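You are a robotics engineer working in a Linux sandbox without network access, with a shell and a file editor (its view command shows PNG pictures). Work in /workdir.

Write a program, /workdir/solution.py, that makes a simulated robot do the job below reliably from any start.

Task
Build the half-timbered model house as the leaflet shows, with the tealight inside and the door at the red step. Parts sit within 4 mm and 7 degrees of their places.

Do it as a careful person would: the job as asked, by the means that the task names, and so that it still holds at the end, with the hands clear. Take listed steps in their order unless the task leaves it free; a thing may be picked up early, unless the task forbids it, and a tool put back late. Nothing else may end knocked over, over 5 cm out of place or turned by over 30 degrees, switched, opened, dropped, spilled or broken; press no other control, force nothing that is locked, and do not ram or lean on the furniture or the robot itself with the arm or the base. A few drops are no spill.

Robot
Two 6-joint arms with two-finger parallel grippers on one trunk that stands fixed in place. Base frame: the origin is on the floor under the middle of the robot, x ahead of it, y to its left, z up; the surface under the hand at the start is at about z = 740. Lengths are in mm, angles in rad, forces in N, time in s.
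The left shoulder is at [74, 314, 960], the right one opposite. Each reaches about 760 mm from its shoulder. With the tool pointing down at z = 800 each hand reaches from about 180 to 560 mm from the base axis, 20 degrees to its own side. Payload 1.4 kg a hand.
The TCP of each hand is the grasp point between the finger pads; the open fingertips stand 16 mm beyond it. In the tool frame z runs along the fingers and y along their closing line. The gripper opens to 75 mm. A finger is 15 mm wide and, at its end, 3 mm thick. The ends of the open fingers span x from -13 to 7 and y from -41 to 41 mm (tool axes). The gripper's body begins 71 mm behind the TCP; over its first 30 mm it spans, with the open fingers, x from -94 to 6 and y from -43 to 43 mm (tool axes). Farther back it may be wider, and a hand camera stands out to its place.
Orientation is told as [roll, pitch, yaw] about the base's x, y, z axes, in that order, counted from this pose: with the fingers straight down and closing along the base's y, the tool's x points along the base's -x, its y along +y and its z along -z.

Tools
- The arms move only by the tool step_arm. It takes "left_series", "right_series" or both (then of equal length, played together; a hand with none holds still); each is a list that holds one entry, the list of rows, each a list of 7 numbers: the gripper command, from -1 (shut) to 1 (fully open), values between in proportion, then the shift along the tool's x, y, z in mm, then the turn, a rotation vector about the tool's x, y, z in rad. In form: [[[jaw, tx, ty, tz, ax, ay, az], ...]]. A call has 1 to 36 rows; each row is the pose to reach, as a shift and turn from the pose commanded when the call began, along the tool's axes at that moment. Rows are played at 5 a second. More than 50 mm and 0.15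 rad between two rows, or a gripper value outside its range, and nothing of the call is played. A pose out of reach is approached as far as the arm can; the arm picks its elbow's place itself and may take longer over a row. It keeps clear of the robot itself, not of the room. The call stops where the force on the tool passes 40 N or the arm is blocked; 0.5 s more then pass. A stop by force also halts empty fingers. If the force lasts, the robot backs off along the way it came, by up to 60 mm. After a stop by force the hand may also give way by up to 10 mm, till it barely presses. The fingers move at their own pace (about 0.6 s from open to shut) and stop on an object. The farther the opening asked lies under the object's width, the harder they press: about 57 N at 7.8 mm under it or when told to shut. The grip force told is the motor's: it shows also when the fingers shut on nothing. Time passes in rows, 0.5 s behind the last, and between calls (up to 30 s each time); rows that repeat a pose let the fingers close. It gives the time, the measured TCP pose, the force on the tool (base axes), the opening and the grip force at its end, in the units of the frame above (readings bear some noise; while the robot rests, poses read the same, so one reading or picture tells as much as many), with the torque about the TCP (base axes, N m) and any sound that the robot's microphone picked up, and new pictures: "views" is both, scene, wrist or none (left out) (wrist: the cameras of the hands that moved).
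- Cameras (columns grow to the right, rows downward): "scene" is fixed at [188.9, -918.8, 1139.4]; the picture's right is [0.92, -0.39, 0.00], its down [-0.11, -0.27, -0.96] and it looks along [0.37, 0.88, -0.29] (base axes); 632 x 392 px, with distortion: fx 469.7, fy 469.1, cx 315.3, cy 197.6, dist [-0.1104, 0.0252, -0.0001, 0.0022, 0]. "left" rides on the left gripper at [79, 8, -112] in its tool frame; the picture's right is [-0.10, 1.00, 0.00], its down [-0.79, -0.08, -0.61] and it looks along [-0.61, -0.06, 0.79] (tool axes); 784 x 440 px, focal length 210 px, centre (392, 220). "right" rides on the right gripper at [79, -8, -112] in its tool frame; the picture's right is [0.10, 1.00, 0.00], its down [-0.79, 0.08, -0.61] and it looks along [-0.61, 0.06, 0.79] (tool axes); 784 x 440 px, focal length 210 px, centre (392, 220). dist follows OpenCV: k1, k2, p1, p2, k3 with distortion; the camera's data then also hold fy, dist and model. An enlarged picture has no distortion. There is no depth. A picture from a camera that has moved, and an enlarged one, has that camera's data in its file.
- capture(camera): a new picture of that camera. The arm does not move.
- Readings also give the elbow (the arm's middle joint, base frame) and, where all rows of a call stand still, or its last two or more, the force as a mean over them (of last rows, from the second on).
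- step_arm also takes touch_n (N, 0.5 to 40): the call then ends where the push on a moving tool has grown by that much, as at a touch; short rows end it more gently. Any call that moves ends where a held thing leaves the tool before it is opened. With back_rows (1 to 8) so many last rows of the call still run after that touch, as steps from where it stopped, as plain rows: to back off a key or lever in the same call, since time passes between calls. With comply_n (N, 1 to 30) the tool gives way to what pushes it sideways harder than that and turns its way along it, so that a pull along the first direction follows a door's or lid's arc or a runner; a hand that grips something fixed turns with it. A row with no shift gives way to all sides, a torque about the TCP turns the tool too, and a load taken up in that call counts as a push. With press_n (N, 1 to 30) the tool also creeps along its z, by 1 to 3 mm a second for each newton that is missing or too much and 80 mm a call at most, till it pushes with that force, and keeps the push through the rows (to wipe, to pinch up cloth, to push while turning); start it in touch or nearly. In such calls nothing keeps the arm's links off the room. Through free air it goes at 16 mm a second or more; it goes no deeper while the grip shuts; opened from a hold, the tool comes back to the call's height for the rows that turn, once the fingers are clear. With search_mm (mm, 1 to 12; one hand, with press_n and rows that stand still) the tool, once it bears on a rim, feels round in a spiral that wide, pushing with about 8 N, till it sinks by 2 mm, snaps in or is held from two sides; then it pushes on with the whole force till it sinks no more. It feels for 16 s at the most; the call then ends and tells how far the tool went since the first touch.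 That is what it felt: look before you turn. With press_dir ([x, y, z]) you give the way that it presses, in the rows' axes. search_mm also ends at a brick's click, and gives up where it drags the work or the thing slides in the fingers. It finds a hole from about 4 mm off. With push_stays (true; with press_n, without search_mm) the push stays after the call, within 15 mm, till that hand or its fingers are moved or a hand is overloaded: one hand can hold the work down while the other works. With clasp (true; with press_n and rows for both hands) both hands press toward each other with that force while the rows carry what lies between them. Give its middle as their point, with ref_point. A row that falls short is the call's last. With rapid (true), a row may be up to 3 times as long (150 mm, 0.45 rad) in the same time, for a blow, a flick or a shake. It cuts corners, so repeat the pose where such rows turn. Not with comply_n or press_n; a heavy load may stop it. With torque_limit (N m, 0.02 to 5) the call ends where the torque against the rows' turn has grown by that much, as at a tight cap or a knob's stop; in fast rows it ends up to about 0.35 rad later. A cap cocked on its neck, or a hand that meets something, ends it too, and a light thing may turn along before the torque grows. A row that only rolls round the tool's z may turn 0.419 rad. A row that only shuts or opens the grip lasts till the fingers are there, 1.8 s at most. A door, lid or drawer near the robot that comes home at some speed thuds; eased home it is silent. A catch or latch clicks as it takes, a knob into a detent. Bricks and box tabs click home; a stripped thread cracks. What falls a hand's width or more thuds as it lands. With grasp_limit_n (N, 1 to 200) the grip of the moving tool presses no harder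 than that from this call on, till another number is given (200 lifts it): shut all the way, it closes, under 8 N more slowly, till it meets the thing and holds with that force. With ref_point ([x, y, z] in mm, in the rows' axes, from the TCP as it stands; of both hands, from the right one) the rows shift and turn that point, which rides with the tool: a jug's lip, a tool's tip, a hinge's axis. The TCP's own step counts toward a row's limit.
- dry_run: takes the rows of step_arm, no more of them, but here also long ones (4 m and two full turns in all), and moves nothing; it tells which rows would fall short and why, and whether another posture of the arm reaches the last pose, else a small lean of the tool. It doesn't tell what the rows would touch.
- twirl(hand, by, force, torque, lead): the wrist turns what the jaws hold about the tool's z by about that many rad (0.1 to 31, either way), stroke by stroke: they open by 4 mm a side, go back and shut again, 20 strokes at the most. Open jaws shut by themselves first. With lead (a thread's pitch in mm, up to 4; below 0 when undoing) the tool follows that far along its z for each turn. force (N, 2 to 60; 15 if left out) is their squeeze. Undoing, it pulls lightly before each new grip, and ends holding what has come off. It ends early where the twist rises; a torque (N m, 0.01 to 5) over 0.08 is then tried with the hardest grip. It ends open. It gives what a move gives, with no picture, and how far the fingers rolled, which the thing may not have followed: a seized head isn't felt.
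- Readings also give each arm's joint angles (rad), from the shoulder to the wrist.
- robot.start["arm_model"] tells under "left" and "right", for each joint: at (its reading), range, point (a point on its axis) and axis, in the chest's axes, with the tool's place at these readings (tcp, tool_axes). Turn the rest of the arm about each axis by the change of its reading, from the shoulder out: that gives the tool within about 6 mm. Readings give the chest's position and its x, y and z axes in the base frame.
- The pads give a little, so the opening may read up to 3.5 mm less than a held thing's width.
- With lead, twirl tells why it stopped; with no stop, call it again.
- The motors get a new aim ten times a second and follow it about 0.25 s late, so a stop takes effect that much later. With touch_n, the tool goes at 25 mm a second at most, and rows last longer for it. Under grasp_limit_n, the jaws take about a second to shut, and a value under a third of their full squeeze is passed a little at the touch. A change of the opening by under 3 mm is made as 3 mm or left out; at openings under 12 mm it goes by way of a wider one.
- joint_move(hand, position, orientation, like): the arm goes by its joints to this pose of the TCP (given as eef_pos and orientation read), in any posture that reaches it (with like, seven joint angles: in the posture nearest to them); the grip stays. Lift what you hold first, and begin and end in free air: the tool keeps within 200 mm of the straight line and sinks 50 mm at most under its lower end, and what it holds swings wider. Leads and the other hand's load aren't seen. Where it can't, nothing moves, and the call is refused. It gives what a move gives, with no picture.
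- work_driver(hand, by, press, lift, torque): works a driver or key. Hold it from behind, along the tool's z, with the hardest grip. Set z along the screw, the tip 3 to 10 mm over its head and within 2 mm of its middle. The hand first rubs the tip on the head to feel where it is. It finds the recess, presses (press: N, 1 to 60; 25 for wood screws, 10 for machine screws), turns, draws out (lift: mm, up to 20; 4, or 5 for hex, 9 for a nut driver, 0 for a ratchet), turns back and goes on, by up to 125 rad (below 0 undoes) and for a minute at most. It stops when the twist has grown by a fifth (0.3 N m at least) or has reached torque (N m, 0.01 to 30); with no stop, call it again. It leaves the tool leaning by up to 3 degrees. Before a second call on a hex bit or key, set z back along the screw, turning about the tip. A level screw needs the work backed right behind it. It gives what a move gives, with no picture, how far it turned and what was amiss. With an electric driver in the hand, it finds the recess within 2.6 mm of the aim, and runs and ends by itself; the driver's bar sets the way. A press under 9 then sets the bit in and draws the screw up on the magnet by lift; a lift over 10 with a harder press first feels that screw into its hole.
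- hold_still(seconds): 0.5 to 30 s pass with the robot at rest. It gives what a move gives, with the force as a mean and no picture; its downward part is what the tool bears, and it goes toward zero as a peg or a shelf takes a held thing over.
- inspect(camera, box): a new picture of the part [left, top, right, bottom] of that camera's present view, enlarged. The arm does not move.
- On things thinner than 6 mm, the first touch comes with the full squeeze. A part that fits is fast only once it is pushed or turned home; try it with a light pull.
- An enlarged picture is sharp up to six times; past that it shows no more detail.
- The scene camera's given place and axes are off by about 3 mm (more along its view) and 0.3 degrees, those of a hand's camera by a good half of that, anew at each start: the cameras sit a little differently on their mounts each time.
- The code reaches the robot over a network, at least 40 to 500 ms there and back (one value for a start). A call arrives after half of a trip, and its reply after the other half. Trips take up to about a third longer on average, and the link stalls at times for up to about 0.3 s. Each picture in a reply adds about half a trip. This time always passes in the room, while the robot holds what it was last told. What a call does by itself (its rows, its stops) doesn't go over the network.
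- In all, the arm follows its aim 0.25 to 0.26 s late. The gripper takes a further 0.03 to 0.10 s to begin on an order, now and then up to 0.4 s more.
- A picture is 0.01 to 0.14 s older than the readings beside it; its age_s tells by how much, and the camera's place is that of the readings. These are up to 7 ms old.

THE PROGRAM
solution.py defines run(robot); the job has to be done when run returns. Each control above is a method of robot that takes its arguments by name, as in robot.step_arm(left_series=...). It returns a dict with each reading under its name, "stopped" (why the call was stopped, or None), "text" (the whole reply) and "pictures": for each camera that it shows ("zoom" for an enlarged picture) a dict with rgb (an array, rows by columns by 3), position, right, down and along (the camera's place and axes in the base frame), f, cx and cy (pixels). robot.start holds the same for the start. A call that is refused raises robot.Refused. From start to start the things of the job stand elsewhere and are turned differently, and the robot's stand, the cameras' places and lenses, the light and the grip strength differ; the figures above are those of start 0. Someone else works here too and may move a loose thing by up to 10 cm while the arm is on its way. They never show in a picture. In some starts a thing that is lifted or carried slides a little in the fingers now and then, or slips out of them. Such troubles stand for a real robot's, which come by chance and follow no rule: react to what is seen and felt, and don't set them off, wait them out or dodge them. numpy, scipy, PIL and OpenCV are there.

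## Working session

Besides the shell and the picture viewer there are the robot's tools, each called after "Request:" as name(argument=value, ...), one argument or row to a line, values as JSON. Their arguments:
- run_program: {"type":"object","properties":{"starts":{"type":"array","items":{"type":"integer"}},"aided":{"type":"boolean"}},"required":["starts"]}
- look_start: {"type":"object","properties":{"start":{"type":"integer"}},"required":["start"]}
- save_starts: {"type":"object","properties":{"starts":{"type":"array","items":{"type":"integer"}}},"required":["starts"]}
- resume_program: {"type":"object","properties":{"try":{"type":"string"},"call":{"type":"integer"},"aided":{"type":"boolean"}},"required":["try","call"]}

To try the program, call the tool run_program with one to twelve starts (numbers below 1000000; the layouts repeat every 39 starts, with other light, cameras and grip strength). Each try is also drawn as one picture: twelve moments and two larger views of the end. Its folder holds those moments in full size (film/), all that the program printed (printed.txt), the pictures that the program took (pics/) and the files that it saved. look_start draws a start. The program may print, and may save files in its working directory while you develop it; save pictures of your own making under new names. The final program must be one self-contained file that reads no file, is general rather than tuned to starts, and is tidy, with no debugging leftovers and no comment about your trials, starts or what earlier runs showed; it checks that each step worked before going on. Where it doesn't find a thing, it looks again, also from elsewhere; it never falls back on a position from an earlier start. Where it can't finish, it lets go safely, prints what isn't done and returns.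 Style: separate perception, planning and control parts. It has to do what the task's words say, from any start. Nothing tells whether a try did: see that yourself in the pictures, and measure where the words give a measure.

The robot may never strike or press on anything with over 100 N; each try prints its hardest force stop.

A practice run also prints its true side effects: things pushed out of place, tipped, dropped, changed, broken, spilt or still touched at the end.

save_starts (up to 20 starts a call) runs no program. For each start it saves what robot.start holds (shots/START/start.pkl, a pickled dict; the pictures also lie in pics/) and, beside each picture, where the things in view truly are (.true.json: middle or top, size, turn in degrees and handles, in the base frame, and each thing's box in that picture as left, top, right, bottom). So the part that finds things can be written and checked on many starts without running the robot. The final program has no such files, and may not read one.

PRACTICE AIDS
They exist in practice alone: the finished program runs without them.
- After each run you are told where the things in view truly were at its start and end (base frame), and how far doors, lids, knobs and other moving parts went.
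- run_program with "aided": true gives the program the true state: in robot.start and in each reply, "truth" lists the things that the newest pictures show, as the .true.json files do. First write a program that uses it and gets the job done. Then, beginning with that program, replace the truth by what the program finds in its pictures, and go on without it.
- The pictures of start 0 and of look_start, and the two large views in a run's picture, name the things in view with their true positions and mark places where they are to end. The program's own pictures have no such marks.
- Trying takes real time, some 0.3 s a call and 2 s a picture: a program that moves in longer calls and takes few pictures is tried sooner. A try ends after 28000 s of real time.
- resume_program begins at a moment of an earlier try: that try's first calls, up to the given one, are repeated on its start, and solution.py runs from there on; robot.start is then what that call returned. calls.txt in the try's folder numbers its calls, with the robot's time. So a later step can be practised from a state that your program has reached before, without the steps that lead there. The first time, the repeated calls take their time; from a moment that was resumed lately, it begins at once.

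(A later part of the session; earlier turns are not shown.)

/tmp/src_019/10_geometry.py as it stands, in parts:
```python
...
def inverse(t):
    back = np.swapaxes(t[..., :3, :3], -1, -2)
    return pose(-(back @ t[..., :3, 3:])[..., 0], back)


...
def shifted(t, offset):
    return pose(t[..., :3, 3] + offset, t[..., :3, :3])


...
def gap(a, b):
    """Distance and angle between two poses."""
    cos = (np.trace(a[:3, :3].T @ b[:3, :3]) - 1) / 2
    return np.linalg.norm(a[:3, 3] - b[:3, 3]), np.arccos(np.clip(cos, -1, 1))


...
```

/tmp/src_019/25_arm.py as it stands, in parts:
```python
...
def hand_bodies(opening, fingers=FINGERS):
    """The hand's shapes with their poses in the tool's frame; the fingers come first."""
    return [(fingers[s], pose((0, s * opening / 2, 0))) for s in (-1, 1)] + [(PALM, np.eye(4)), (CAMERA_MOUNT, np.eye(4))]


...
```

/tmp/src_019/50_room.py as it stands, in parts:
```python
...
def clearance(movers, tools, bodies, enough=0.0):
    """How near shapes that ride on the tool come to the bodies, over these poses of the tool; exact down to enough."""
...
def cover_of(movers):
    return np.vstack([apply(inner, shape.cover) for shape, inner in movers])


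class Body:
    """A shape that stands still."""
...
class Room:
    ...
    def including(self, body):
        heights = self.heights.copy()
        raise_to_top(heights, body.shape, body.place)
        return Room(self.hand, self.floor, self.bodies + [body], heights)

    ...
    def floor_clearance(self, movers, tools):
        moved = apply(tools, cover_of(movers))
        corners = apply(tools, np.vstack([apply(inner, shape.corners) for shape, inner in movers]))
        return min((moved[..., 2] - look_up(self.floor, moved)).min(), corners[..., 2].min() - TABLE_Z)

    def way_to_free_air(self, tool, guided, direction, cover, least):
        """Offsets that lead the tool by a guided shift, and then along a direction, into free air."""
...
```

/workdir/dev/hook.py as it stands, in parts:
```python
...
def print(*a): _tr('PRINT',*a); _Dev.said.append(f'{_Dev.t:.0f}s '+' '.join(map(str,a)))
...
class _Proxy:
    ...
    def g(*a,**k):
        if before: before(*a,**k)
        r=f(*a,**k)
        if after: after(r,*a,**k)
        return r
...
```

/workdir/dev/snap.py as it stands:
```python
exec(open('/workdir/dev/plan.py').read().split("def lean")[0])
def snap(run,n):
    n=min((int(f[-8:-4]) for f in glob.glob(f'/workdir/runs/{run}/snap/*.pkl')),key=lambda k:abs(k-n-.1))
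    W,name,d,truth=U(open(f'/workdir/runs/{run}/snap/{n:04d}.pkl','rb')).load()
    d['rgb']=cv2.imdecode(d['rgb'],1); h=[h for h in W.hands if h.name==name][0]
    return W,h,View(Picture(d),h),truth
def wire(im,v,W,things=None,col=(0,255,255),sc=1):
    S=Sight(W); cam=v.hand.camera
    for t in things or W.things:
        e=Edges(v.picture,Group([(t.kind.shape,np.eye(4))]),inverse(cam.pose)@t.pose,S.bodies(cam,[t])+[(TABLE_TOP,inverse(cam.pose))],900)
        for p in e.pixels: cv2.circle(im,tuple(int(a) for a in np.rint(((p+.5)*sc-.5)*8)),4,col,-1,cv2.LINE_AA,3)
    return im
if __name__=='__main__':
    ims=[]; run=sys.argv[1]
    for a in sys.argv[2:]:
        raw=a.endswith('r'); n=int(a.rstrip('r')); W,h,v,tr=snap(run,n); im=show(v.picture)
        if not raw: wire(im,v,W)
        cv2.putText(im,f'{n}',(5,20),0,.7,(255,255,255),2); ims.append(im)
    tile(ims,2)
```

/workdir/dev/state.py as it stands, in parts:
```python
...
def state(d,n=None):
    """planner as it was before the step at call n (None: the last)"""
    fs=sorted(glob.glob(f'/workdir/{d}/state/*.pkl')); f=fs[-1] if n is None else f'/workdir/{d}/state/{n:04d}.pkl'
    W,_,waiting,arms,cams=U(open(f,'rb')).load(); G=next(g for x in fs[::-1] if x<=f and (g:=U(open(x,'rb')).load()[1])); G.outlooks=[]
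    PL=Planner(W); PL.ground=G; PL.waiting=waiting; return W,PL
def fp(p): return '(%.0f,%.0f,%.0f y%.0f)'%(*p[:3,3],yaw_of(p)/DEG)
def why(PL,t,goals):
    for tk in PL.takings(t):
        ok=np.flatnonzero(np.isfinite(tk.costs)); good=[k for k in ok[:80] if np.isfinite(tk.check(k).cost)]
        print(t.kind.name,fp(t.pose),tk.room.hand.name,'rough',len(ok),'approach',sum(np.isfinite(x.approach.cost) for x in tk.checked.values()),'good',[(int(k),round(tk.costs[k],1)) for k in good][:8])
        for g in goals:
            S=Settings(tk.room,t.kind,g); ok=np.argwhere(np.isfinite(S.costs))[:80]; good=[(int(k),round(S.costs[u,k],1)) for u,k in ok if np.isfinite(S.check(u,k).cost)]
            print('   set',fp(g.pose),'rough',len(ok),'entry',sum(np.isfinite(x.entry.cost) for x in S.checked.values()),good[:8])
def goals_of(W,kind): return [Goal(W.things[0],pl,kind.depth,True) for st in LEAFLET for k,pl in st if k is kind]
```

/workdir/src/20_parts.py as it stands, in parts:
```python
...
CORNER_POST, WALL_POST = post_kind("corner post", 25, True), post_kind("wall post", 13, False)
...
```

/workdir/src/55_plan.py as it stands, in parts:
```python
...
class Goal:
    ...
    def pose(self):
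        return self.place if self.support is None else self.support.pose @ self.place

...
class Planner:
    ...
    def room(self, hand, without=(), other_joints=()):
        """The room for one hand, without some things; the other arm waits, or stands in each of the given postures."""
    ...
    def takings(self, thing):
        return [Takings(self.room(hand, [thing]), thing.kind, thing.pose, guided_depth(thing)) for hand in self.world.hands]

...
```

```bash
cd /workdir && ls mock/8/state | tail -n 4; cat > /tmp/t41.py <<'E'
exec(open('/workdir/dev/state.py').read())
W,PL=state('mock/8')
t=[t for t in W.things if t.kind is CORNER_POST and not t.built][0]
print(fp(W.things[0].pose),fp(t.pose),t.pose[:3,:3].round(2))
gs=[g for g in goals_of(W,CORNER_POST) if not any(x.built and gap(x.seat.place,g.place)[0]<1 for x in W.things)]
why(PL,t,gs)
print((inverse(W.things[0].pose)@t.pose)[:3,3])
E
python /tmp/t41.py; cat src/56_shove.py
```

```text
0138.pkl
0151.pkl
0152.pkl
0155.pkl
(320,-42,740 y-6) (275,-144,750 y174) [[-0.   -0.11  0.99]
 [-0.   -0.99 -0.11]
 [ 1.   -0.    0.  ]]
corner post (275,-144,750 y174) left rough 0 approach 0 good []
   set (400,-6,764 y174) rough 80 entry 49 [(11, np.float64(1.6)), (12, np.float64(1.3)), (13, np.float64(1.2)), (14, np.float64(3.2)), (30, np.float64(0.3)), (31, np.float64(0.3)), (32, np.float64(0.2)), (33, np.float64(0.2))]
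corner post (275,-144,750 y174) right rough 38 approach 0 good []
   set (400,-6,764 y174) rough 80 entry 43 [(3, np.float64(1.5)), (4, np.float64(0.3)), (5, np.float64(0.3)), (6, np.float64(0.2)), (7, np.float64(0.2)), (8, np.float64(0.2)), (9, np.float64(0.2)), (10, np.float64(0.4))]
[ -33.92 -105.99   10.05]
# ======================================================================
# Planning: shoving a thing over the table, with the shut fingertips or with a stick
# ======================================================================

SHOVE_LENGTHS = (40.0, 85.0)
SHOVE_SHARES = np.linspace(0, 1, 7)
SHOVE_GAP = 4.0  # from the fingertips to the wall before they push
YAW_STEPS = 48
TIPS = np.vstack([finger.outline[finger.outline[:, 2] > -35][::2, :3] for finger in FINGERS.values()])
SHOVE_REACH = 735.0
MOST_FETCH_TRIES, MOST_FETCH_PLACES = 1500, 80
AWKWARD = 5.0  # a taking that costs more is worth a shove first
LANE = Shape([block(-40, 220, -90, 90, -10, 100, HAND)])  # the room that a leaning hand needs before a part


class Pusher:
    """What shoves: the shut fingertips of either hand, or the foot of a post that one hand holds as a stick."""

    def __init__(self, hand=None, kind=None, place=None):
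        self.hand, self.stick = hand, [(kind.hull, place)] if hand else []
        self.tips = np.vstack([TIPS] + [apply(inner, shape.probes) for shape, inner in self.stick])
        self.reach = SHOVE_REACH + (120 if hand else 30)
        leans = range(0, 91, 10) if hand else (*range(-10, 41, 10), 46, 51, 55, 58, 61)
        self.turns = np.array([rot_y(-lean * DEG) @ rot_x(tilt * DEG) @ rot_z(roll * DEG) @ FINGERS_DOWN
                               for lean in leans for tilt in (-20, 0, 20) for roll in (-90, -70, -45, 0, 45, 70, 90)])


FINGERTIPS = Pusher()


def spot_of(places):
    return places[..., 0, 3] + 1j * places[..., 1, 3]


def pose_key(spots, yaws):
    """Equal for poses on the table that are nearly the same."""
    return np.round(spots / 16) + 100 * np.round(yaws % (2 * np.pi) / (8 * DEG))


def remoteness(places):
    return np.maximum(reach_to(spot_of(places)) - 560, 0) / 14


def reach_to(spots):
    """How far positions, given as complex numbers, lie from the nearer arm."""
    return np.minimum(*(np.abs(spots - complex(*arm_base(side)[:2])) for side in (-1, 1)))


class Shoves:
    """Where each shove takes a kind of thing, in its own frame: positions as complex numbers, and yaws."""

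    def __init__(self, kind):
        radius = 0.85 * np.linalg.norm(kind.hull.high[:2])  # at which the table's friction acts
        rows = [(*shove, length * np.clip(radius / 45, 0.55, 1)) for shove in kind.shoves for length in SHOVE_LENGTHS]
        self.points, self.headings, self.walls, self.highest, self.lengths = (np.array(column, float) for column in zip(*rows))
        self.contacts = contacts = self.points[:, 0] + 1j * self.points[:, 1]
        ways = np.exp(1j * self.headings)
        spins = (contacts.conj() * ways).imag / radius ** 2 + 1e-9
        self.yaws = np.outer(spins * self.lengths / np.abs(ways + 1j * spins * contacts), SHOVE_SHARES)
        self.spots = (ways / (1j * spins))[:, None] * (np.exp(1j * self.yaws) - 1)
        self.paths = pose(np.stack([self.spots.real, self.spots.imag, 0 * self.yaws], -1), rot_z(self.yaws))

    def efforts(self, numbers, gaps):
        return 0.5 + self.lengths[numbers] / 400 + np.maximum(30 - gaps, 0) / 40


shoves_for = functools.cache(Shoves)


class Shove:
    """One hand's shove. The thing's path and the tool's poses are given in the thing's first frame."""

    def __init__(self, hand, thing, number, tools, tip, approach, retreat):
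        self.hand, self.thing, self.contact = hand, thing, number // len(SHOVE_LENGTHS)
        self.path, self.tools, self.tip = shoves_for(thing.kind).paths[number], tools, tip
        self.approach, self.retreat, self.cost = approach, retreat, np.inf


def shove_tools(hand, pusher, kind, place, number):
    """For each turn of the tool: its poses along a shove, the same drawn back from the wall, and its touching point."""
    shoves = shoves_for(kind)
    path = place @ shoves.paths[number]
    contacts = apply(path, shoves.points[number])
    ways = path[:, :3, :3] @ rot_z(shoves.headings[number])[:, 0]
    outward = contacts[0] - arm_base(hand.side)
    turns = rot_z(np.arctan2(outward[1], outward[0])) @ pusher.turns
    points = pusher.tips @ np.swapaxes(turns, 1, 2)
    lowest = points[..., 2].min(1)
    ahead = np.where(points[..., 2] < lowest[:, None] + shoves.walls[number], points @ ways[0], -np.inf)
    touching = ahead > ahead.max(1, keepdims=True) - 1
    touch = (points * touching[..., None]).sum(1) / touching.sum(1)[:, None]
    low = touch[:, 2] - lowest < shoves.highest[number]
    tools = pose(contacts[:, None] - np.c_[touch[:, :2], lowest][low], turns[low])
    return tools, shifted(tools, 1.5 * UP - SHOVE_GAP * ways[:, None]), np.einsum("ni,nij->nj", touch[low], turns[low])


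def rough_shove_costs(room, tools):
    costs = np.maximum(station_costs(room, tools[0], UP, 0), station_costs(room, tools[-1], UP, 0))
    return costs + 1.5 * (1 + tools[0, :, 2, 2]) / (1 - np.cos(45 * DEG))


def hand_for_shove(rooms, thing, place, number, pusher=FINGERTIPS):
    """The best way to carry out a shove on a thing at a given pose; None if neither hand can."""
    shoves, options = shoves_for(thing.kind), []
    for room in rooms:
        distance = np.linalg.norm((apply(place, shoves.points[number]) - arm_base(room.hand.side))[:2])
        futile = (room.hand, number // len(SHOVE_LENGTHS)) in thing.futile
        if distance > pusher.reach or futile or pusher.hand not in (None, room.hand):
            continue
        tools, apart, tips = shove_tools(room.hand, pusher, thing.kind, place, number)
        costs = rough_shove_costs(room, tools)
        options += [(costs[k], room, tools[:, k], apart[:, k], tips[k]) for k in np.flatnonzero(np.isfinite(costs))]
    for _, room, tools, apart, tip in sorted(options, key=lambda option: option[0])[:12]:
        movers = hand_bodies(0) + pusher.stick
        if min(clearance(movers, tools, room.bodies), room.floor_clearance(movers[2:], tools)) > 5:
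            places = place @ shoves.paths[number]
            legs = [empty_leg(room, Body(thing.kind.hull, places[k]), apart[k], [(0.0, 0.0)], pusher.stick) for k in (0, -1)]
            if np.isfinite(legs[0].cost + legs[1].cost):
                return Shove(room.hand, thing, number, inverse(place) @ np.r_[apart[:1], tools[1:]], tip, *legs)
    return None


class Leeway:
    """How much room a kind of thing has on the table, at each position and yaw."""

    def __init__(self, free, kind):
        corners = cv2.convexHull(np.float32(kind.hull.corners[:, :2]))[:, 0] @ (1, 1j)
        rim = np.concatenate([np.linspace(a, b, int(abs(b - a) / 16) + 2) for a, b in zip(corners, np.roll(corners, 1))])
        size, maps = int(np.abs(rim).max() / CELL) + 1, []
        for yaw in np.arange(YAW_STEPS) * 2 * np.pi / YAW_STEPS:
            cells, kernel = np.round(rim * np.exp(1j * yaw) / CELL) + size * (1 + 1j), np.zeros((2 * size + 1,) * 2, np.uint8)
            kernel[cells.real.astype(int), cells.imag.astype(int)] = 1
            maps.append(cv2.erode(np.uint8(np.minimum(free, 255)), kernel))
        self.maps = np.array(maps)

    def at(self, spots, yaws):
        cells = cells_of(np.stack([spots.real, spots.imag], -1))
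        steps = np.rint(yaws * YAW_STEPS / (2 * np.pi)).astype(int) % YAW_STEPS
        return self.maps[steps, cells[..., 0], cells[..., 1]].astype(float)


class Outcomes:
    """Places to which a few shoves bring a thing, each with its effort and the shoves that lead there."""

    def __init__(self, thing, leeway, firsts, rounds, region):
        shoves, self.thing = shoves_for(thing.kind), thing
        spots, yaws = np.array([complex(*thing.pose[:2, 3])]), np.array([yaw_of(thing.pose)])
        efforts, self.routes = np.zeros(1), np.full((1, rounds), -1)
        least_gap, frontier = min(leeway.at(spots, yaws)[0] - 3, 15), np.zeros(1, int)
        for step in range(rounds):
            parents, numbers = (grid.ravel() for grid in np.meshgrid(frontier, firsts if step == 0 else range(len(shoves.spots))))
            new_spots = spots[parents, None] + np.exp(1j * yaws[parents, None]) * shoves.spots[numbers, 2::2]
            new_yaws = yaws[parents, None] + shoves.yaws[numbers, 2::2]
            gaps = leeway.at(new_spots, new_yaws).min(1)
            new_efforts = efforts[parents] + shoves.efforts(numbers, gaps)
            touched = reach_to(spots[parents] + np.exp(1j * yaws[parents]) * shoves.contacts[numbers])
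            new_efforts += np.maximum(touched - SHOVE_REACH + 30, 0) / 40
            good = np.flatnonzero((gaps >= least_gap) & region(new_spots[:, -1]) & ((touched < SHOVE_REACH) | (step == 0)))
            good = good[np.argsort(new_efforts[good])]
            known, routes = len(spots), self.routes[parents[good]]
            routes[:, step] = numbers[good]
            spots, yaws, efforts = np.r_[spots, new_spots[good, -1]], np.r_[yaws, new_yaws[good, -1]], np.r_[efforts, new_efforts[good]]
            kept = np.sort(np.unique(pose_key(spots, yaws), return_index=True)[1])
            spots, yaws, efforts, self.routes = spots[kept], yaws[kept], efforts[kept], np.r_[self.routes, routes][kept]
            frontier = np.random.default_rng(0).permutation(np.arange(known, len(kept)))[:1200]
        self.places = pose(np.c_[spots.real, spots.imag, np.full(len(spots), thing.pose[2, 3])], rot_z(yaws))
        self.efforts, self.gaps = efforts, leeway.at(spots, yaws)

    def sweep(self, number):
        """The poses through which the thing passes on the way to one of the places."""
        places = [self.thing.pose]
        for shove in self.routes[number][self.routes[number] >= 0]:
            places += list(places[-1] @ shoves_for(self.thing.kind).paths[shove, 2::2])
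        return np.array(places)


def possible_shoves(rooms, thing):
    return {number: shove for number in range(len(shoves_for(thing.kind).spots))
            if (shove := hand_for_shove(rooms, thing, thing.pose, number))}


def rough_ease(rooms, kind, places):
    """A guess at what it costs to get a part from each of these places."""
    grips = grips_for(kind)
    tools = places[:, None] @ grips.tools[grips.usual]
    taking = np.min([(station_costs(room, tools, UP, 0) + grips.costs[grips.usual]).min(1) for room in rooms], 0)
    return np.minimum(taking, 5 + remoteness(places))


def plan_fetch(planner, thing, pusher=FINGERTIPS, stuck=False):
    """The first of some shoves that bring a part to where it is easier to take; None if there are none.

    Stuck, the part can't be moved on from where it is, even if it can be taken there.
    """
    if thing.support is not None or thing.pose[2, 2] < 0.99 or not thing.kind.shoves:
        return None
    kind, rooms = thing.kind, [planner.room(hand, [thing]) for hand in planner.world.hands]
    shoves, leeway = shoves_for(kind), Leeway(planner.free_table(planner.standing([thing]), 0), kind)
    least_gap = min(leeway.at(spot_of(thing.pose), yaw_of(thing.pose)) - 3, 15)
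    queue, order, seen = [], itertools.count(), set()

    def taking_cost(place):
        return min(Takings(room, kind, place, 0.0).least_cost() for room in rooms)

    def go_on_from(place, effort, first):
        spots, yaws = spot_of(place) + np.exp(1j * yaw_of(place)) * shoves.spots[:, 2::2], yaw_of(place) + shoves.yaws[:, 2::2]
        gaps = leeway.at(spots, yaws).min(1)
        numbers = np.flatnonzero(gaps >= least_gap)
        efforts = effort + shoves.efforts(numbers, gaps[numbers])
        for number, after, ease in zip(numbers, efforts, rough_ease(rooms, kind, place @ shoves.paths[numbers, -1])):
            heapq.heappush(queue, (after + ease, next(order), after, place, number, first))

    present, best = taking_cost(thing.pose), None
    least = min(np.inf if stuck else present, OUT_OF_REACH + remoteness(thing.pose))
    go_on_from(thing.pose, 0.7, None)
    for _ in range(MOST_FETCH_TRIES):
        if not queue or queue[0][0] > least or len(seen) > MOST_FETCH_PLACES:
            break
        _, _, effort, before, number, first = heapq.heappop(queue)
        place = before @ shoves.paths[number, -1]
        key = pose_key(spot_of(place), yaw_of(place) * (not kind.shape.round_about_z))
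        if key not in seen and (shove := hand_for_shove(rooms, thing, before, number, pusher)):
            seen.add(key)
            go_on_from(place, effort, first or shove)
            taking = taking_cost(place)
            cost = effort + min(taking if taking < present - 1 else np.inf, OUT_OF_REACH + remoteness(place))
            if cost < least:
                best = first or shove
                least = best.cost = cost
    return best


class Raking:
    """A hand takes a post, and shoves a part with it."""

    def __init__(self, thing, post, taking):
        self.thing, self.post, self.taking = thing, post, taking


def plan_raking(planner, thing):
    """How to bring a part nearer that the fingers can't get at; None if no post helps."""
    grips, ways, best = grips_for(CORNER_POST), {}, (np.inf, None)
    for post in planner.world.things:
        if post.kind is CORNER_POST and post.known and not post.built:
            for takings, number in itertools.product(planner.takings(post), np.flatnonzero(grips.plain & (grips.pads[:, 2] > 65))):
                if np.isfinite(takings.costs[number]) and np.isfinite((taking := takings.check(number)).cost):
                    ways.setdefault((taking.hand, round(taking.grip[2, 0], 2)), []).append(Raking(thing, post, taking))
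    for raking in (min(alike, key=lambda each: each.taking.cost) for alike in ways.values()):
        if shove := plan_fetch(planner, thing, Pusher(raking.taking.hand, CORNER_POST, inverse(raking.taking.grip))):
            best = min(best, (shove.cost + raking.taking.cost, raking), key=lambda each: each[0])
    return best[1]


def plan_unblocking(planner, thing):
    """A move that takes a loose part out from between an arm and a part that it can't get at; None if there is none."""
    spot = thing.pose[:3, 3]
    home = min((arm_base(hand.side) - spot for hand in planner.world.hands), key=np.linalg.norm)
    lane = Body(LANE, flat_pose(*spot[:2], TABLE_Z, np.arctan2(home[1], home[0])))
    loose = [each for each in planner.loose_parts()
             if each is not thing and clearance([(each.kind.hull, np.eye(4))], each.pose[None], [lane]) < 0]
    for each in sorted(loose, key=lambda each: gap(each.pose, thing.pose)[0]):
        if move := planner.clearing(each, [lane]) or plan_fetch(planner, each):
            return move
    return None


def plan_move(planner, things, goals):
    """The next move toward having one of some like parts at one of the goals; None if there is none."""
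    transfer = planner.next_transfer(things, goals)
    if transfer:
        return transfer.taking.cost > AWKWARD and plan_fetch(planner, transfer.thing) or transfer
    moves = (plan(planner, thing) for plan in (functools.partial(plan_fetch, stuck=True), plan_raking, plan_unblocking)
             for thing in things)
    return next(filter(None, moves), None)
```

```bash
cd /workdir && sed -n 1,35p src/50_room.py; sed -n 78,164p src/50_room.py; sed -n 55,99p src/25_arm.py
```

```text
# ======================================================================
# Planning: keeping clear of things
# ======================================================================

TRAVEL_GAP = 15.0
SPARE_GAP = 22.0  # on top of that, where it costs no long detour
LINK_GAP = 55.0
NEAR = 10.0  # clearances beyond this are all as good
PILLAR = Shape([prism(circle(65, sides=8), -110, 130, HAND)])
HAND_BERTH = Shape([block(-135, 140, -85, 85, -180, 55, HAND)])  # what each arm leaves to the other
LINK_BERTH = Shape([prism(circle(88, sides=8), -88, 88, HAND)])
JOINT_WEIGHTS = np.array([450.0, 450.0, 350.0, 250.0, 200.0, 150.0])  # mm of travel for one rad


def raise_to_top(heights, shape, place):
    """Raises a height map to the top of a shape."""
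    for solid in shape.solids:
        corners = apply(place, solid.corners)
        (i0, j0), (i1, j1) = cells_of(corners.min(0) - CELL), cells_of(corners.max(0) + CELL) + 1
        normals = solid.planes[:, :3] @ place[:3, :3].T
        offsets = solid.planes[:, 3] + normals @ place[:3, 3] + 0.55 * CELL * np.hypot(*normals[:, :2].T)
        rise = np.where(np.abs(normals[:, 2]) < 1e-6, 1e-6, normals[:, 2])
        levels = (offsets - MAP_POINTS[i0:i1, j0:j1] @ normals[:, :2].T) / rise
        top = levels[..., rise > 0].min(-1, initial=corners[:, 2].max())
        bottom = levels[..., rise < 0].max(-1, initial=corners[:, 2].min())
        heights[i0:i1, j0:j1] = np.maximum(heights[i0:i1, j0:j1], np.where(top >= bottom, top, 0))


def probe_depth(probing, probed, places):
    """How near the edges of one shape, at these poses in another's frame, come to that other."""
    points = apply(places, probing.probes).reshape(-1, 3)
    points = points[((points > probed.low - NEAR) & (points < probed.high + NEAR)).all(1)]
    return probed.depths(points).min() if len(points) else NEAR



    def hand_ceiling(self):
        heights = self.heights.copy()
        raise_to_top(heights, PILLAR, pose(arm_base(self.hand.side)))
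        return cv2.dilate(heights, disc(TRAVEL_GAP)) + TRAVEL_GAP

    def link_ceiling(self):
        return cv2.dilate(self.heights, disc(LINK_GAP)) + LINK_GAP

    def link_headroom(self, points):
        balls = link_balls(points)
        return (balls[..., 2] - look_up(self.link_ceiling, balls)).min(-1)

    def headroom(self, q, cover):
        """How far the arm, and these points on its tool, stay above what travel has to clear."""
        points, _, tools = chain(q, self.hand.side)
        moved = apply(tools, cover)
        return np.minimum((moved[..., 2] - look_up(self.hand_ceiling, moved)).min(-1), self.link_headroom(points))

    def floor_clearance(self, movers, tools):
        moved = apply(tools, cover_of(movers))
        corners = apply(tools, np.vstack([apply(inner, shape.corners) for shape, inner in movers]))
        return min((moved[..., 2] - look_up(self.floor, moved)).min(), corners[..., 2].min() - TABLE_Z)

    def way_to_free_air(self, tool, guided, direction, cover, least):
        """Offsets that lead the tool by a guided shift, and then along a direction, into free air."""
        first = np.linspace(0, 1, 2 + int(np.linalg.norm(guided) / 15))[:, None] * guided
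        offsets = np.vstack([first, guided + np.arange(6, 220, 6)[:, None] * direction])
        q = joints_for(shifted(tool, offsets), self.hand.side)
        within = np.cumprod(joint_room(self.hand.reading_for(q)) > 0).sum()
        earliest = len(first) - 1 + int(np.ceil(least / 6))
        if within <= earliest:
            return None
        free = np.flatnonzero(self.headroom(q[earliest:within], cover) >= 0)
        if not len(free) or self.link_headroom(chain(q[0], self.hand.side)[0]) < -8:
            return None
        return offsets[:earliest + free[0] + 1], len(first) - 1

    def stopovers(self, start, goal, rng):
        """Postures through which a route may lead: some over each of its ends, and some at random."""
        side, nodes = self.hand.side, []
        for end in (start, goal):
            tool = forward(end, side)
            outward = unit((tool[:3, 3] - arm_base(side)) * (1, 1, 0))
            offsets = [UP * rise + outward * reach for rise in (40, 90, 150, 220) for reach in (0, -0.7 * rise, 0.5 * rise)]
            nodes += list(joints_for(shifted(tool, offsets), side)) + list(end - np.outer((0.12, 0.3, 0.5), np.eye(6)[1]))
        shares = np.clip(rng.uniform(-0.4, 1.4, (120, 1)), 0, 1)
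        jitter = rng.normal(size=(120, 6)) * [0.15, 0.2, 0.3, 0.3, 0.15, 0.2] + [0, -0.45, 0.1, 0.05, 0, 0]
        nodes = np.vstack([nodes, start + shares * (goal - start) + jitter * rng.uniform(0.4, 1.5, (120, 1))])
        return np.clip(nodes, JOINT_LOW + 0.1, JOINT_HIGH - 0.1)

    def route(self, start, goal, cover, rng):
        """Corners of a path in joint angles, and how deep it dips below the travel clearance."""
        ends = np.array([start, goal])
        allowance = np.minimum(self.headroom(ends, cover), 0)

        def dips(a, b):
            """How far a straight piece lies under the clearance that it needs, and under the one it should have."""
            for spacing in (45, 12):
                q = np.linspace(a, b, int(np.linalg.norm((b - a) * JOINT_WEIGHTS) / spacing) + 3)
                from_ends = np.linalg.norm((q[:, None] - ends) * JOINT_WEIGHTS, axis=2)
                wanted = [np.where(from_ends < 50, allowance, 0).min(1) - 1, np.minimum(0.2 * from_ends.min(1) - 6, SPARE_GAP)]
                lack = np.maximum(wanted - self.headroom(q, cover), 0).max(1)
                if lack[0] > 0:
                    break
            return lack

        if dips(start, goal).max() < 3:
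            return [start, goal], 0.0
        nodes = self.stopovers(start, goal, rng)
        nodes = np.vstack([ends, nodes[self.headroom(nodes, cover) > 8][:60]])
        lengths = np.linalg.norm((nodes[:, None] - nodes) * JOINT_WEIGHTS, axis=2) + 30
        known = {}
        while True:
            previous = dijkstra(lengths, indices=1, return_predecessors=True)[1]
            path = [0]
            while path[-1] != 1:
                path.append(previous[path[-1]])
            edges = [tuple(sorted(edge)) for edge in zip(path, path[1:])]
            fresh = [edge for edge in edges if edge not in known]
            if not fresh:
                return list(nodes[path]), max(known[edge][0] for edge in edges)
            for i, j in fresh:
                known[i, j] = dips(nodes[i], nodes[j])
                lengths[i, j] = lengths[j, i] = lengths[i, j] + known[i, j] @ (400, 8)
    cos, sin = np.cos(pitch), np.sin(pitch)
    first = cos[..., None] * outward - sin[..., None] * turn[..., 2, :]
    tilt = np.arcsin(np.clip(-across[..., 2], -1, 1))
    roll = np.arctan2(-first[..., 1], first[..., 0])
    out = np.hypot(centre[..., 0], centre[..., 1]) - 20 - WRIST * sin
    up = centre[..., 2] - WRIST * cos
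    lower = np.hypot(FOREARM, ELBOW_SET)
    bend_cos = (out ** 2 + up ** 2 - UPPER_ARM ** 2 - lower ** 2) / (2 * UPPER_ARM * lower)
    bend = np.arccos(np.clip(bend_cos, -1, 1))
    shoulder = np.arctan2(out, up) - np.arctan2(lower * np.sin(bend), UPPER_ARM + lower * np.cos(bend))
    elbow = bend + np.arctan2(ELBOW_SET, FOREARM)
    return np.stack([side * swing, shoulder, elbow, pitch - shoulder - elbow - WRIST_SKEW,
                     side * tilt + np.pi / 2, side * roll], -1)


def joint_room(q):
    """How far the joints stay from the limits that they work well within (below 0: beyond)."""
    return np.minimum(q - JOINT_LOW, JOINT_HIGH - q).min(-1)


def finger_shape(sign, grow=0.0):
    sections = [(16 + grow, -7, 7, 3), (0, -17, 7.5, 6.5), (-27, -41, 9, 13), (-48, -76, 10, 21), (-62, -96, 10, 25)]
    outlines = [rectangle(x0 - grow, x1 + grow, -sign * grow, sign * (thick + grow)) for _, x0, x1, thick in sections]
    return Shape([taper(outlines[k + 1], outlines[k], sections[k + 1][0], sections[k][0], HAND)
                  for k in range(len(sections) - 1)])


FINGERS = {sign: finger_shape(sign) for sign in (-1, 1)}
FINGER_SHADES = {sign: finger_shape(sign, 1.5) for sign in (-1, 1)}
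PALM = Shape([block(-96, 10, -48, 48, -92, -62, HAND), prism(circle(30, -44, 0, 8), -167, -92, HAND),
              block(-92, -68, -25, 25, -122, -92, HAND)])
CAMERA_MOUNT = Shape([block(72, 102, -23, 23, -138, -106, HAND), block(-20, 72, -15, 15, -133, -117, HAND)])
LINK_BALL = Shape([prism(circle(45, sides=8), -45, 45, HAND)])
STAND = Shape([block(-100, 166, -435, 435, 795, 850, HAND)])


def hand_bodies(opening, fingers=FINGERS):
    """The hand's shapes with their poses in the tool's frame; the fingers come first."""
    return [(fingers[s], pose((0, s * opening / 2, 0))) for s in (-1, 1)] + [(PALM, np.eye(4)), (CAMERA_MOUNT, np.eye(4))]


def link_balls(points):
    """Centres of balls that cover the arm between its joints, from the shoulder to the wrist."""
    shares = np.r_[np.arange(0, 2, 0.2), 2, 2.5, 3]
    return np.maximum(1 - np.abs(shares[:, None] - np.arange(4)), 0) @ points[..., 1:5, :]
```

```bash
cd /workdir && cat > /tmp/t41.py <<'E'
exec(open('/workdir/dev/state.py').read())
W,PL=state('mock/8')
t=[t for t in W.things if t.kind is CORNER_POST and not t.built][0]
tk=PL.takings(t)[1]; room=tk.room; part=Body(t.kind.hull,t.pose)
for k in np.argsort(tk.costs)[:10]:
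    j=tk.rough[:,k].argmin(); tool=t.pose@tk.stations[j,k]
    out=[]
    for op in (44,34):
        b=hand_bodies(op); ends,rest=b[:2],b[2:]
        way=room.including(part).way_to_free_air(tool,np.zeros(3),-tool[:3,2],cover_of(b),30)
        if not way: out.append('noway'); continue
        tools=shifted(tool,way[0][1::2])
        out.append(np.round([room.floor_clearance(rest,tools),clearance(rest,tools,room.bodies),room.floor_clearance(ends,tools),clearance(ends,tools,[part]),clearance(ends,tools,room.bodies)],1))
    print(k,round(tk.costs[k],1),tool[:3,3].round(),tool[:3,2].round(2),tool[:3,1].round(2),out)
E
python /tmp/t41.py; grep -n "^PAD" src/*.py
```

```text
127 1.4 [ 339. -151.  757.] [-0.5   0.06 -0.87] [0.11 0.99 0.  ] ['noway', 'noway']
126 1.5 [ 338. -151.  758.] [-0.42  0.05 -0.91] [0.11 0.99 0.  ] [array([33.2,  3.4,  0. , 10. ,  2.1]), array([33.2,  3.4,  0. ,  7. ,  5.5])]
176 1.7 [ 346. -152.  758.] [-0.42  0.05 -0.91] [0.11 0.99 0.  ] [array([33.2,  3.4,  0.1, 10. ,  2.1]), array([33.2,  3.4,  0.1,  7. ,  5.5])]
125 1.7 [ 338. -151.  758.] [-0.34  0.04 -0.94] [0.11 0.99 0.  ] [array([43.3,  3.4,  0.3, 10. ,  2.7]), array([43.3,  3.4,  0.3,  7. ,  6. ])]
146 1.8 [ 335. -151.  758.] [ 0.  0. -1.] [0.11 0.99 0.  ] [array([80.2,  3.4,  2.2, 10. ,  3.3]), array([80.2,  3.4,  2.2,  7. ,  8.1])]
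147 1.8 [ 336. -151.  758.] [-0.17  0.02 -0.98] [0.11 0.99 0.  ] [array([62.6,  3.4,  1.2, 10. ,  3.1]), array([62.6,  3.4,  1.2,  7. ,  7.1])]
175 1.9 [ 346. -152.  758.] [-0.34  0.04 -0.94] [0.11 0.99 0.  ] [array([43.3,  3.4,  0.3, 10. ,  2.8]), array([43.3,  3.4,  0.4,  7. ,  6. ])]
196 2.0 [ 343. -152.  758.] [ 0.  0. -1.] [0.11 0.99 0.  ] [array([80.2,  3.4,  2.3, 10. ,  3.3]), array([80.2,  3.4,  2.3,  7. ,  8.1])]
197 2.0 [ 344. -152.  758.] [-0.17  0.02 -0.98] [0.11 0.99 0.  ] [array([62.6,  3.4,  1.2, 10. ,  3.2]), array([62.6,  3.4,  1.2,  7. ,  7.1])]
377 2.9 [ 339. -151.  752.] [-0.5   0.06 -0.87] [0.11 0.99 0.  ] ['noway', array([18. ,  3.4, -5.2,  7. ,  2.6])]
src/25_arm.py:10:PAD = 8.0  # from the TCP to the middle of the part of the fingers that grips
```

```bash
cd /workdir; for d in runs/01[6-9]_start*; do n=$(grep -n -m3 -E "left the tool|left the fingers" $d/trace.txt | grep PRINT | head -n 2 | cut -d: -f1); for k in $n; do echo "== $d"; head -n $((k+60)) $d/trace.txt | tail -n 75 | grep -E "TAKE|SET|PRINT|SEARCH|FOUND" | cut -c1-130 | head -n 7; done; done
```

```text
== runs/017_start35
 204.8 c117 SET corner post (451,69,764 y172) cost 0.2 lean 10 
 206.6 c118 PRINT Setback: the left arm stopped: stopped in row 6 (left hand): the held thing left the tool; the commanded pose is
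 206.6 c118 SEARCH corner post (467,380,906 y-104)
 229.4 c131 FOUND corner post (431,419,751 y-179) up [0.0 0.0 1.0]
 229.4 c131 TAKE corner post left (454,487,757 y-87) cost 0.2 lean 10 slack 0 grip [0.0 0.0 60.0] cpu 33
 243.7 c139 SET corner post (451,69,764 y172) cost 0.2 lean 10 
== runs/018_start45
 997.2 c534 SET roof half (283,65,900 y-77) cost 0.3 lean 44 
1001.0 c535 PRINT Setback: the right arm stopped: stopped in row 11 (right hand): the held thing left the tool; the commanded pose
1001.0 c535 SEARCH roof half (522,-63,1067 y-96)
1001.0 c537 FOUND roof half (568,-108,745 y-124) up [0.0 -0.0 1.0]
1001.0 c537 TAKE roof half right (568,-108,745 y-124) cost 0.4 lean 20 slack 0 grip [0.0 -4.7 16.5] cpu 141
1018.5 c546 SET roof half (283,65,900 y-77) cost 0.6 lean 65 
== runs/018_start52
 422.3 c217 SET plaster panel (316,-64,764 y-171) cost 0.4 lean 20 
 424.5 c218 PRINT Setback: the left arm stopped: stopped in row 7 (left hand): the held thing left the tool; the commanded pose is
 424.5 c218 SEARCH plaster panel (459,206,900 y-112)
== runs/019_start59
1048.0 c563 TAKE roof half right (687,-334,745 y-86) cost 1.0 lean 40 slack 0 grip [0.0 -4.7 19.0] cpu 191
1071.8 c574 PRINT Setback: the right arm stopped: stopped in row 5 (right hand): the held thing left the tool; the commanded pose 
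1071.8 c574 SEARCH roof half (692,-336,777 y-87)
1071.8 c576 FOUND roof half (683,-335,745 y-86) up [-0.0 -0.0 1.0]
1071.8 c576 TAKE roof half right (683,-335,745 y-86) cost 1.0 lean 40 slack 0 grip [0.0 -4.7 19.0] cpu 195
1088.3 c584 SET roof half (459,-220,745 y-73) cost 0.1 lean 40 REST
1101.1 c591 TAKE roof half right (461,-219,745 y-73) cost 0.1 lean 10 slack 0 grip [0.0 -4.7 16.5] cpu 197
== runs/019_start70
1116.1 c599 SET timber frame (343,-39,843 y-179) cost 0.1 lean 0 
1118.4 c600 PRINT Setback: the right arm stopped: stopped in row 5 (right hand): the held thing left the tool; the commanded pose 
1118.4 c600 SEARCH timber frame (516,-182,899 y36)
1118.4 c602 FOUND timber frame (526,-190,740 y-148) up [0.0 -0.0 1.0]
1118.4 c602 TAKE timber frame right (526,-190,740 y-148) cost 0.1 lean 0 slack 0 grip [0.0 0.0 11.5] cpu 219
1127.0 c608 PRINT Setback: the timber frame isn't where it was.
1127.0 c608 SEARCH timber frame (533,-199,740 y-147)
== runs/019_start81
 891.1 c491 TAKE gable right (761,-388,740 y79) cost 1.7 lean 60 slack 0 grip [0.0 0.0 58.0] cpu 162
 912.2 c501 PRINT Setback: the right arm stopped: stopped in row 5 (right hand): the held thing left the tool; the commanded pose 
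 912.2 c501 SEARCH gable (766,-392,762 y79)
 912.2 c503 FOUND gable (762,-391,740 y82) up [0.0 0.0 1.0]
 912.2 c503 TAKE gable right (762,-391,740 y82) cost 1.8 lean 60 slack 0 grip [0.0 0.0 50.0] cpu 163
 924.2 c510 SET gable (362,-28,858 y107) cost 0.3 lean 60 
 938.6 c517 PRINT Setback: the gable doesn't show in the hand.
== runs/019_start86
 458.7 c238 TAKE plaster panel left (473,172,744 y-82) cost 0.3 lean 20 slack 0 grip [0.0 0.0 62.0] cpu 84
 476.2 c246 SET plaster panel (367,11,764 y5) cost 0.2 lean 19 
 478.1 c247 PRINT Setback: the left arm stopped: stopped in row 6 (left hand): the held thing left the tool; the commanded pose is
 478.1 c247 SEARCH plaster panel (433,194,864 y-66)
 489.8 c254 FOUND plaster panel (464,179,757 y-83) up [-0.0 0.6 0.8]
 489.8 c254 PRINT Setback: there is no way to build the plaster panel in.
 489.8 c254 PRINT Setback: there is no way to build the plaster panel in.
```

```bash
cd /workdir && grep -n "Room(" src/*.py | cut -c1-170; grep -n "tightness\|> 0.4\|> 5:" src/*.py | cut -c1-190; cat src/57_site.py | sed -n 1,124p
```

```text
src/50_room.py:77:        return Room(self.hand, self.floor, self.bodies + [body], heights)
src/55_plan.py:303:        return np.minimum(distance_within(Room(None, self.ground.heights, bodies).heights <= TABLE_Z),
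src/55_plan.py:315:        return Room(hand, self.ground.heights, bodies)
src/68_lookout.py:98:        floors = Room(None, np.full(MAP_SIZE, TABLE_Z), self.crew.planner.standing([thing] + self.world.riders(thing))).heights
src/35_search.py:44:            if corners[:, 2].min() > 5:
src/55_plan.py:105:def tightness(distance, least):
src/55_plan.py:130:        cost += tightness(min(room.floor_clearance(rest, tools), clearance(rest, tools, crowded.bodies)), 3.5)
src/55_plan.py:131:        if cost < best.cost and min(room.floor_clearance(ends, tools), clearance(ends, tools, [part])) > 0.4:
src/55_plan.py:132:            cost += tightness(clearance(ends, tools, room.bodies), 2.0)
src/55_plan.py:153:        cost += tightness(min(room.floor_clearance(movers[2:], tools[:1]), clearance(movers[2:], tools[::2], room.bodies)), 3.5)
src/55_plan.py:154:        cost += tightness(clearance(movers[:2], tools[::2], room.bodies), 2.0)
src/56_shove.py:115:        if min(clearance(movers, tools, room.bodies), room.floor_clearance(movers[2:], tools)) > 5:
# ======================================================================
# Planning: where the house is built, and where the cameras look from
# ======================================================================

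HOUSE_ROOM = Shape([block(-115, 115, -90, 90, 0, 245, WOOD)])
DEMANDING = (PLASTER_PANEL, BRICK_PANEL, WINDOW_PANEL, DOOR_PANEL, FRAME, GABLE, RIDGE, ROOF)
CLEARING_COST = 3.0


@functools.cache
def seat_tools(kind):
    """For each seat of a kind: the grips with which the hand clears the house, and their tool poses over the seat."""
    grips, bodies, out = grips_for(kind), [], []
    for step in LEAFLET:
        bodies += [Body(each.hull, place) for each, place in step]
        for seat in (place for each, place in step if each is kind):
            others = [body for body in bodies if body.place is not seat]
            ways = [(number, seat @ turn @ grips.tools[number]) for turn in kind.turns for number in np.flatnonzero(grips.usual)]
            numbers, tools = zip(*(way for way in ways
                                   if clearance(hand_bodies(grips.widths[way[0]] + 11), way[1][None], others) > 3))
            out.append((np.array(numbers), shifted(np.array(tools), seat[:3, 2] * (45 if kind is ROOF else free_height(kind.depth)))))
    return out


def site_costs(planner, sites):
    """How hard the house would be to build with the plinth at each site."""
    total = np.zeros(len(sites))
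    for kind in DEMANDING:
        things = [thing for thing in planner.world.things if thing.kind is kind and thing.known]
        grips = grips_for(kind)
        over_table = apply(grips.tools, HAND_CORNERS)[..., 2].min(1) + kind.stand > 6
        anew = np.where(over_table, grips.costs + 2 * REGRASP_COST, np.inf)
        costs = np.full((len(sites), len(seat_tools(kind)), len(things)), 25.0)
        for hand, takings in zip(planner.world.hands, zip(*map(planner.takings, things))):
            rests = things[0].support is None or any(np.isfinite(each.costs).any() for each in takings)
            taking = np.array([np.minimum(each.costs, anew if rests else np.inf) for each in takings])
            for seat, (numbers, tools) in enumerate(seat_tools(kind)):
                setting = posture_costs(hand, sites[:, None] @ tools, 0.03)
                costs[:, seat] = np.minimum(costs[:, seat], (1.5 * setting[:, None] + taking[:, numbers]).min(-1))
        total += [matrix[linear_sum_assignment(matrix)].sum() for matrix in costs]
    return total


def best_sites(planner, plinth, shoves, without):
    """Some of the sites that shoves lead to, the best first: each with its cost, its first shove and the way there."""
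    leeway = Leeway(planner.free_table(planner.standing([plinth] + without), 25), PLINTH)
    outcomes = Outcomes(plinth, leeway, np.array(list(shoves), int), 7,
                        lambda spots: (spots.real < max(450, plinth.pose[0, 3] + 20)) & (np.abs(spots.imag - 30) < 220))
    efforts = outcomes.efforts + np.maximum(45 - outcomes.gaps, 0) / 12
    luck = np.random.default_rng(0).gumbel(size=len(efforts))
    tried = np.r_[0, np.argsort(0.7 * efforts + np.abs(outcomes.places[:, 0, 3] - 310) / 25 - luck)[:250]]
    totals = efforts[tried] + site_costs(planner, outcomes.places[tried]) - 1.0 * (tried == 0)
    return [(totals[k], shoves.get(outcomes.routes[tried[k], 0]), outcomes.sweep(tried[k])) for k in np.argsort(totals)[:40]]


def plan_site(planner, plinth):
    """The next step toward a site where the arms reach the whole house: a shove, a transfer that clears the way, or None."""
    shoves = possible_shoves([planner.room(hand, [plinth]) for hand in planner.world.hands], plinth)
    cost, shove, sweep = best_sites(planner, plinth, shoves, [])[0]
    loose = planner.loose_parts()
    options = []
    for free_cost, _, way in best_sites(planner, plinth, shoves, loose):
        in_the_way = [thing for thing in loose
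                      if clearance([(PLINTH.hull, np.eye(4))], way[1:], [Body(thing.kind.hull, thing.pose)]) < NEAR] if len(way) > 1 else []
        if in_the_way:
            options.append((free_cost + CLEARING_COST * len(in_the_way), in_the_way, way))
    for free_cost, in_the_way, way in sorted(options, key=lambda option: option[0])[:3]:
        kept_free = [Body(PLINTH.hull, place) for place in way] + [Body(HOUSE_ROOM, way[-1])]
        transfer = free_cost < cost and planner.clearing(in_the_way[0], kept_free)
        if transfer:
            return transfer, way[-1]
    return shove, sweep[-1]


def viewpoint(room, cover, target, distance, elevation, rng, penalty):
    """Joint angles from which the hand's camera has a view of a point; the penalty judges joints and camera places."""
    hand, count = room.hand, 5000
    distances = distance * rng.uniform(0.8, 1.3, count)
    elevations = np.clip(elevation + rng.normal(0, 0.2, count), 0.25, 1.5)
    aside = rng.uniform((-0.6, 0.3), (0.6, 0.55), (count, 2))  # of the point in the picture, away from the fingers
    toward = rot_z(rng.uniform(-np.pi, np.pi, count)) @ rot_y(np.pi / 2 + elevations)
    turns = toward @ rot_z(np.pi / 2 + rng.normal(0, 0.7, count)) @ rot_y(aside[:, 0]) @ rot_x(-aside[:, 1])
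    cameras = target - toward[:, :, 2] * distances[:, None]
    q = joints_for(pose(cameras, turns) @ inverse(hand.camera.place), hand.side)
    costs = 3 * np.log(distances / distance) ** 2 + 3 * (elevations - elevation) ** 2 + 0.3 * (q[:, 4] - np.pi / 2) ** 2
    near = joint_room(q) > 0.2
    q, costs = q[near], costs[near]
    costs += np.linalg.norm((q - hand.joints) * JOINT_WEIGHTS, axis=1) / 1500 + penalty(q, cameras[near])
    best = np.argsort(costs)[:250]
    best = best[room.headroom(q[best], cover) > 25] if len(best) else best
    return q[best[0]] if len(best) else None


def waiting_joints(room, house, rng):
    """A posture out of the other arm's way, with the house in view."""
    side = room.hand.side

    def in_the_way(q, _):
        points, _, tools = chain(q, side)
        spots = np.concatenate([points[:, 2:5], apply(tools, HAND_CORNERS), tools[:, None, :3, 3]], 1)
        return np.maximum(300 + side * spots[..., 1].T, 0).max(0) / 30 + np.maximum(tools[:, 0, 3] - 380, 0) / 100

    return viewpoint(room, cover_of(hand_bodies(FULL_OPENING)), apply(house, (0, 0, 125)), 450, 30 * DEG, rng, in_the_way)


def watching_joints(room, points, face, screens, rng):
    """A posture with a view of some points, along a given line and past some bodies.

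    None if the present one will do, or there is none.
    """
    hand, spot = room.hand, points.mean(0)

    def poorness(_, cameras):
        hidden = [np.any([body.shape.cast(apply(body.back, point), (cameras - point) @ body.place[:3, :3])[0] < 1
                          for body in screens], 0) for point in points]
        crossing = np.maximum(hand.side * (cameras[:, 1] - spot[1]) + 100, 0)
        return 8 * np.maximum(0.55 - np.abs(unit(spot - cameras) @ face), 0) + 4 * np.mean(hidden, 0) + crossing / 150

    across, down, along = apply(inverse(hand.camera.pose), spot)
    present = poorness(None, hand.camera.pose[None, :3, 3])[0] if abs(across) < 1.5 * along and 0.1 < -down / along < 0.9 else np.inf
    joints = None if present < 1.6 else viewpoint(room, cover_of(hand_bodies(FULL_OPENING)), spot, 420, 30 * DEG, rng, poorness)
    if joints is None or poorness(None, (forward(joints, hand.side) @ hand.camera.place)[None, :3, 3])[0] > present - 0.5:
        return None
    return joints
```

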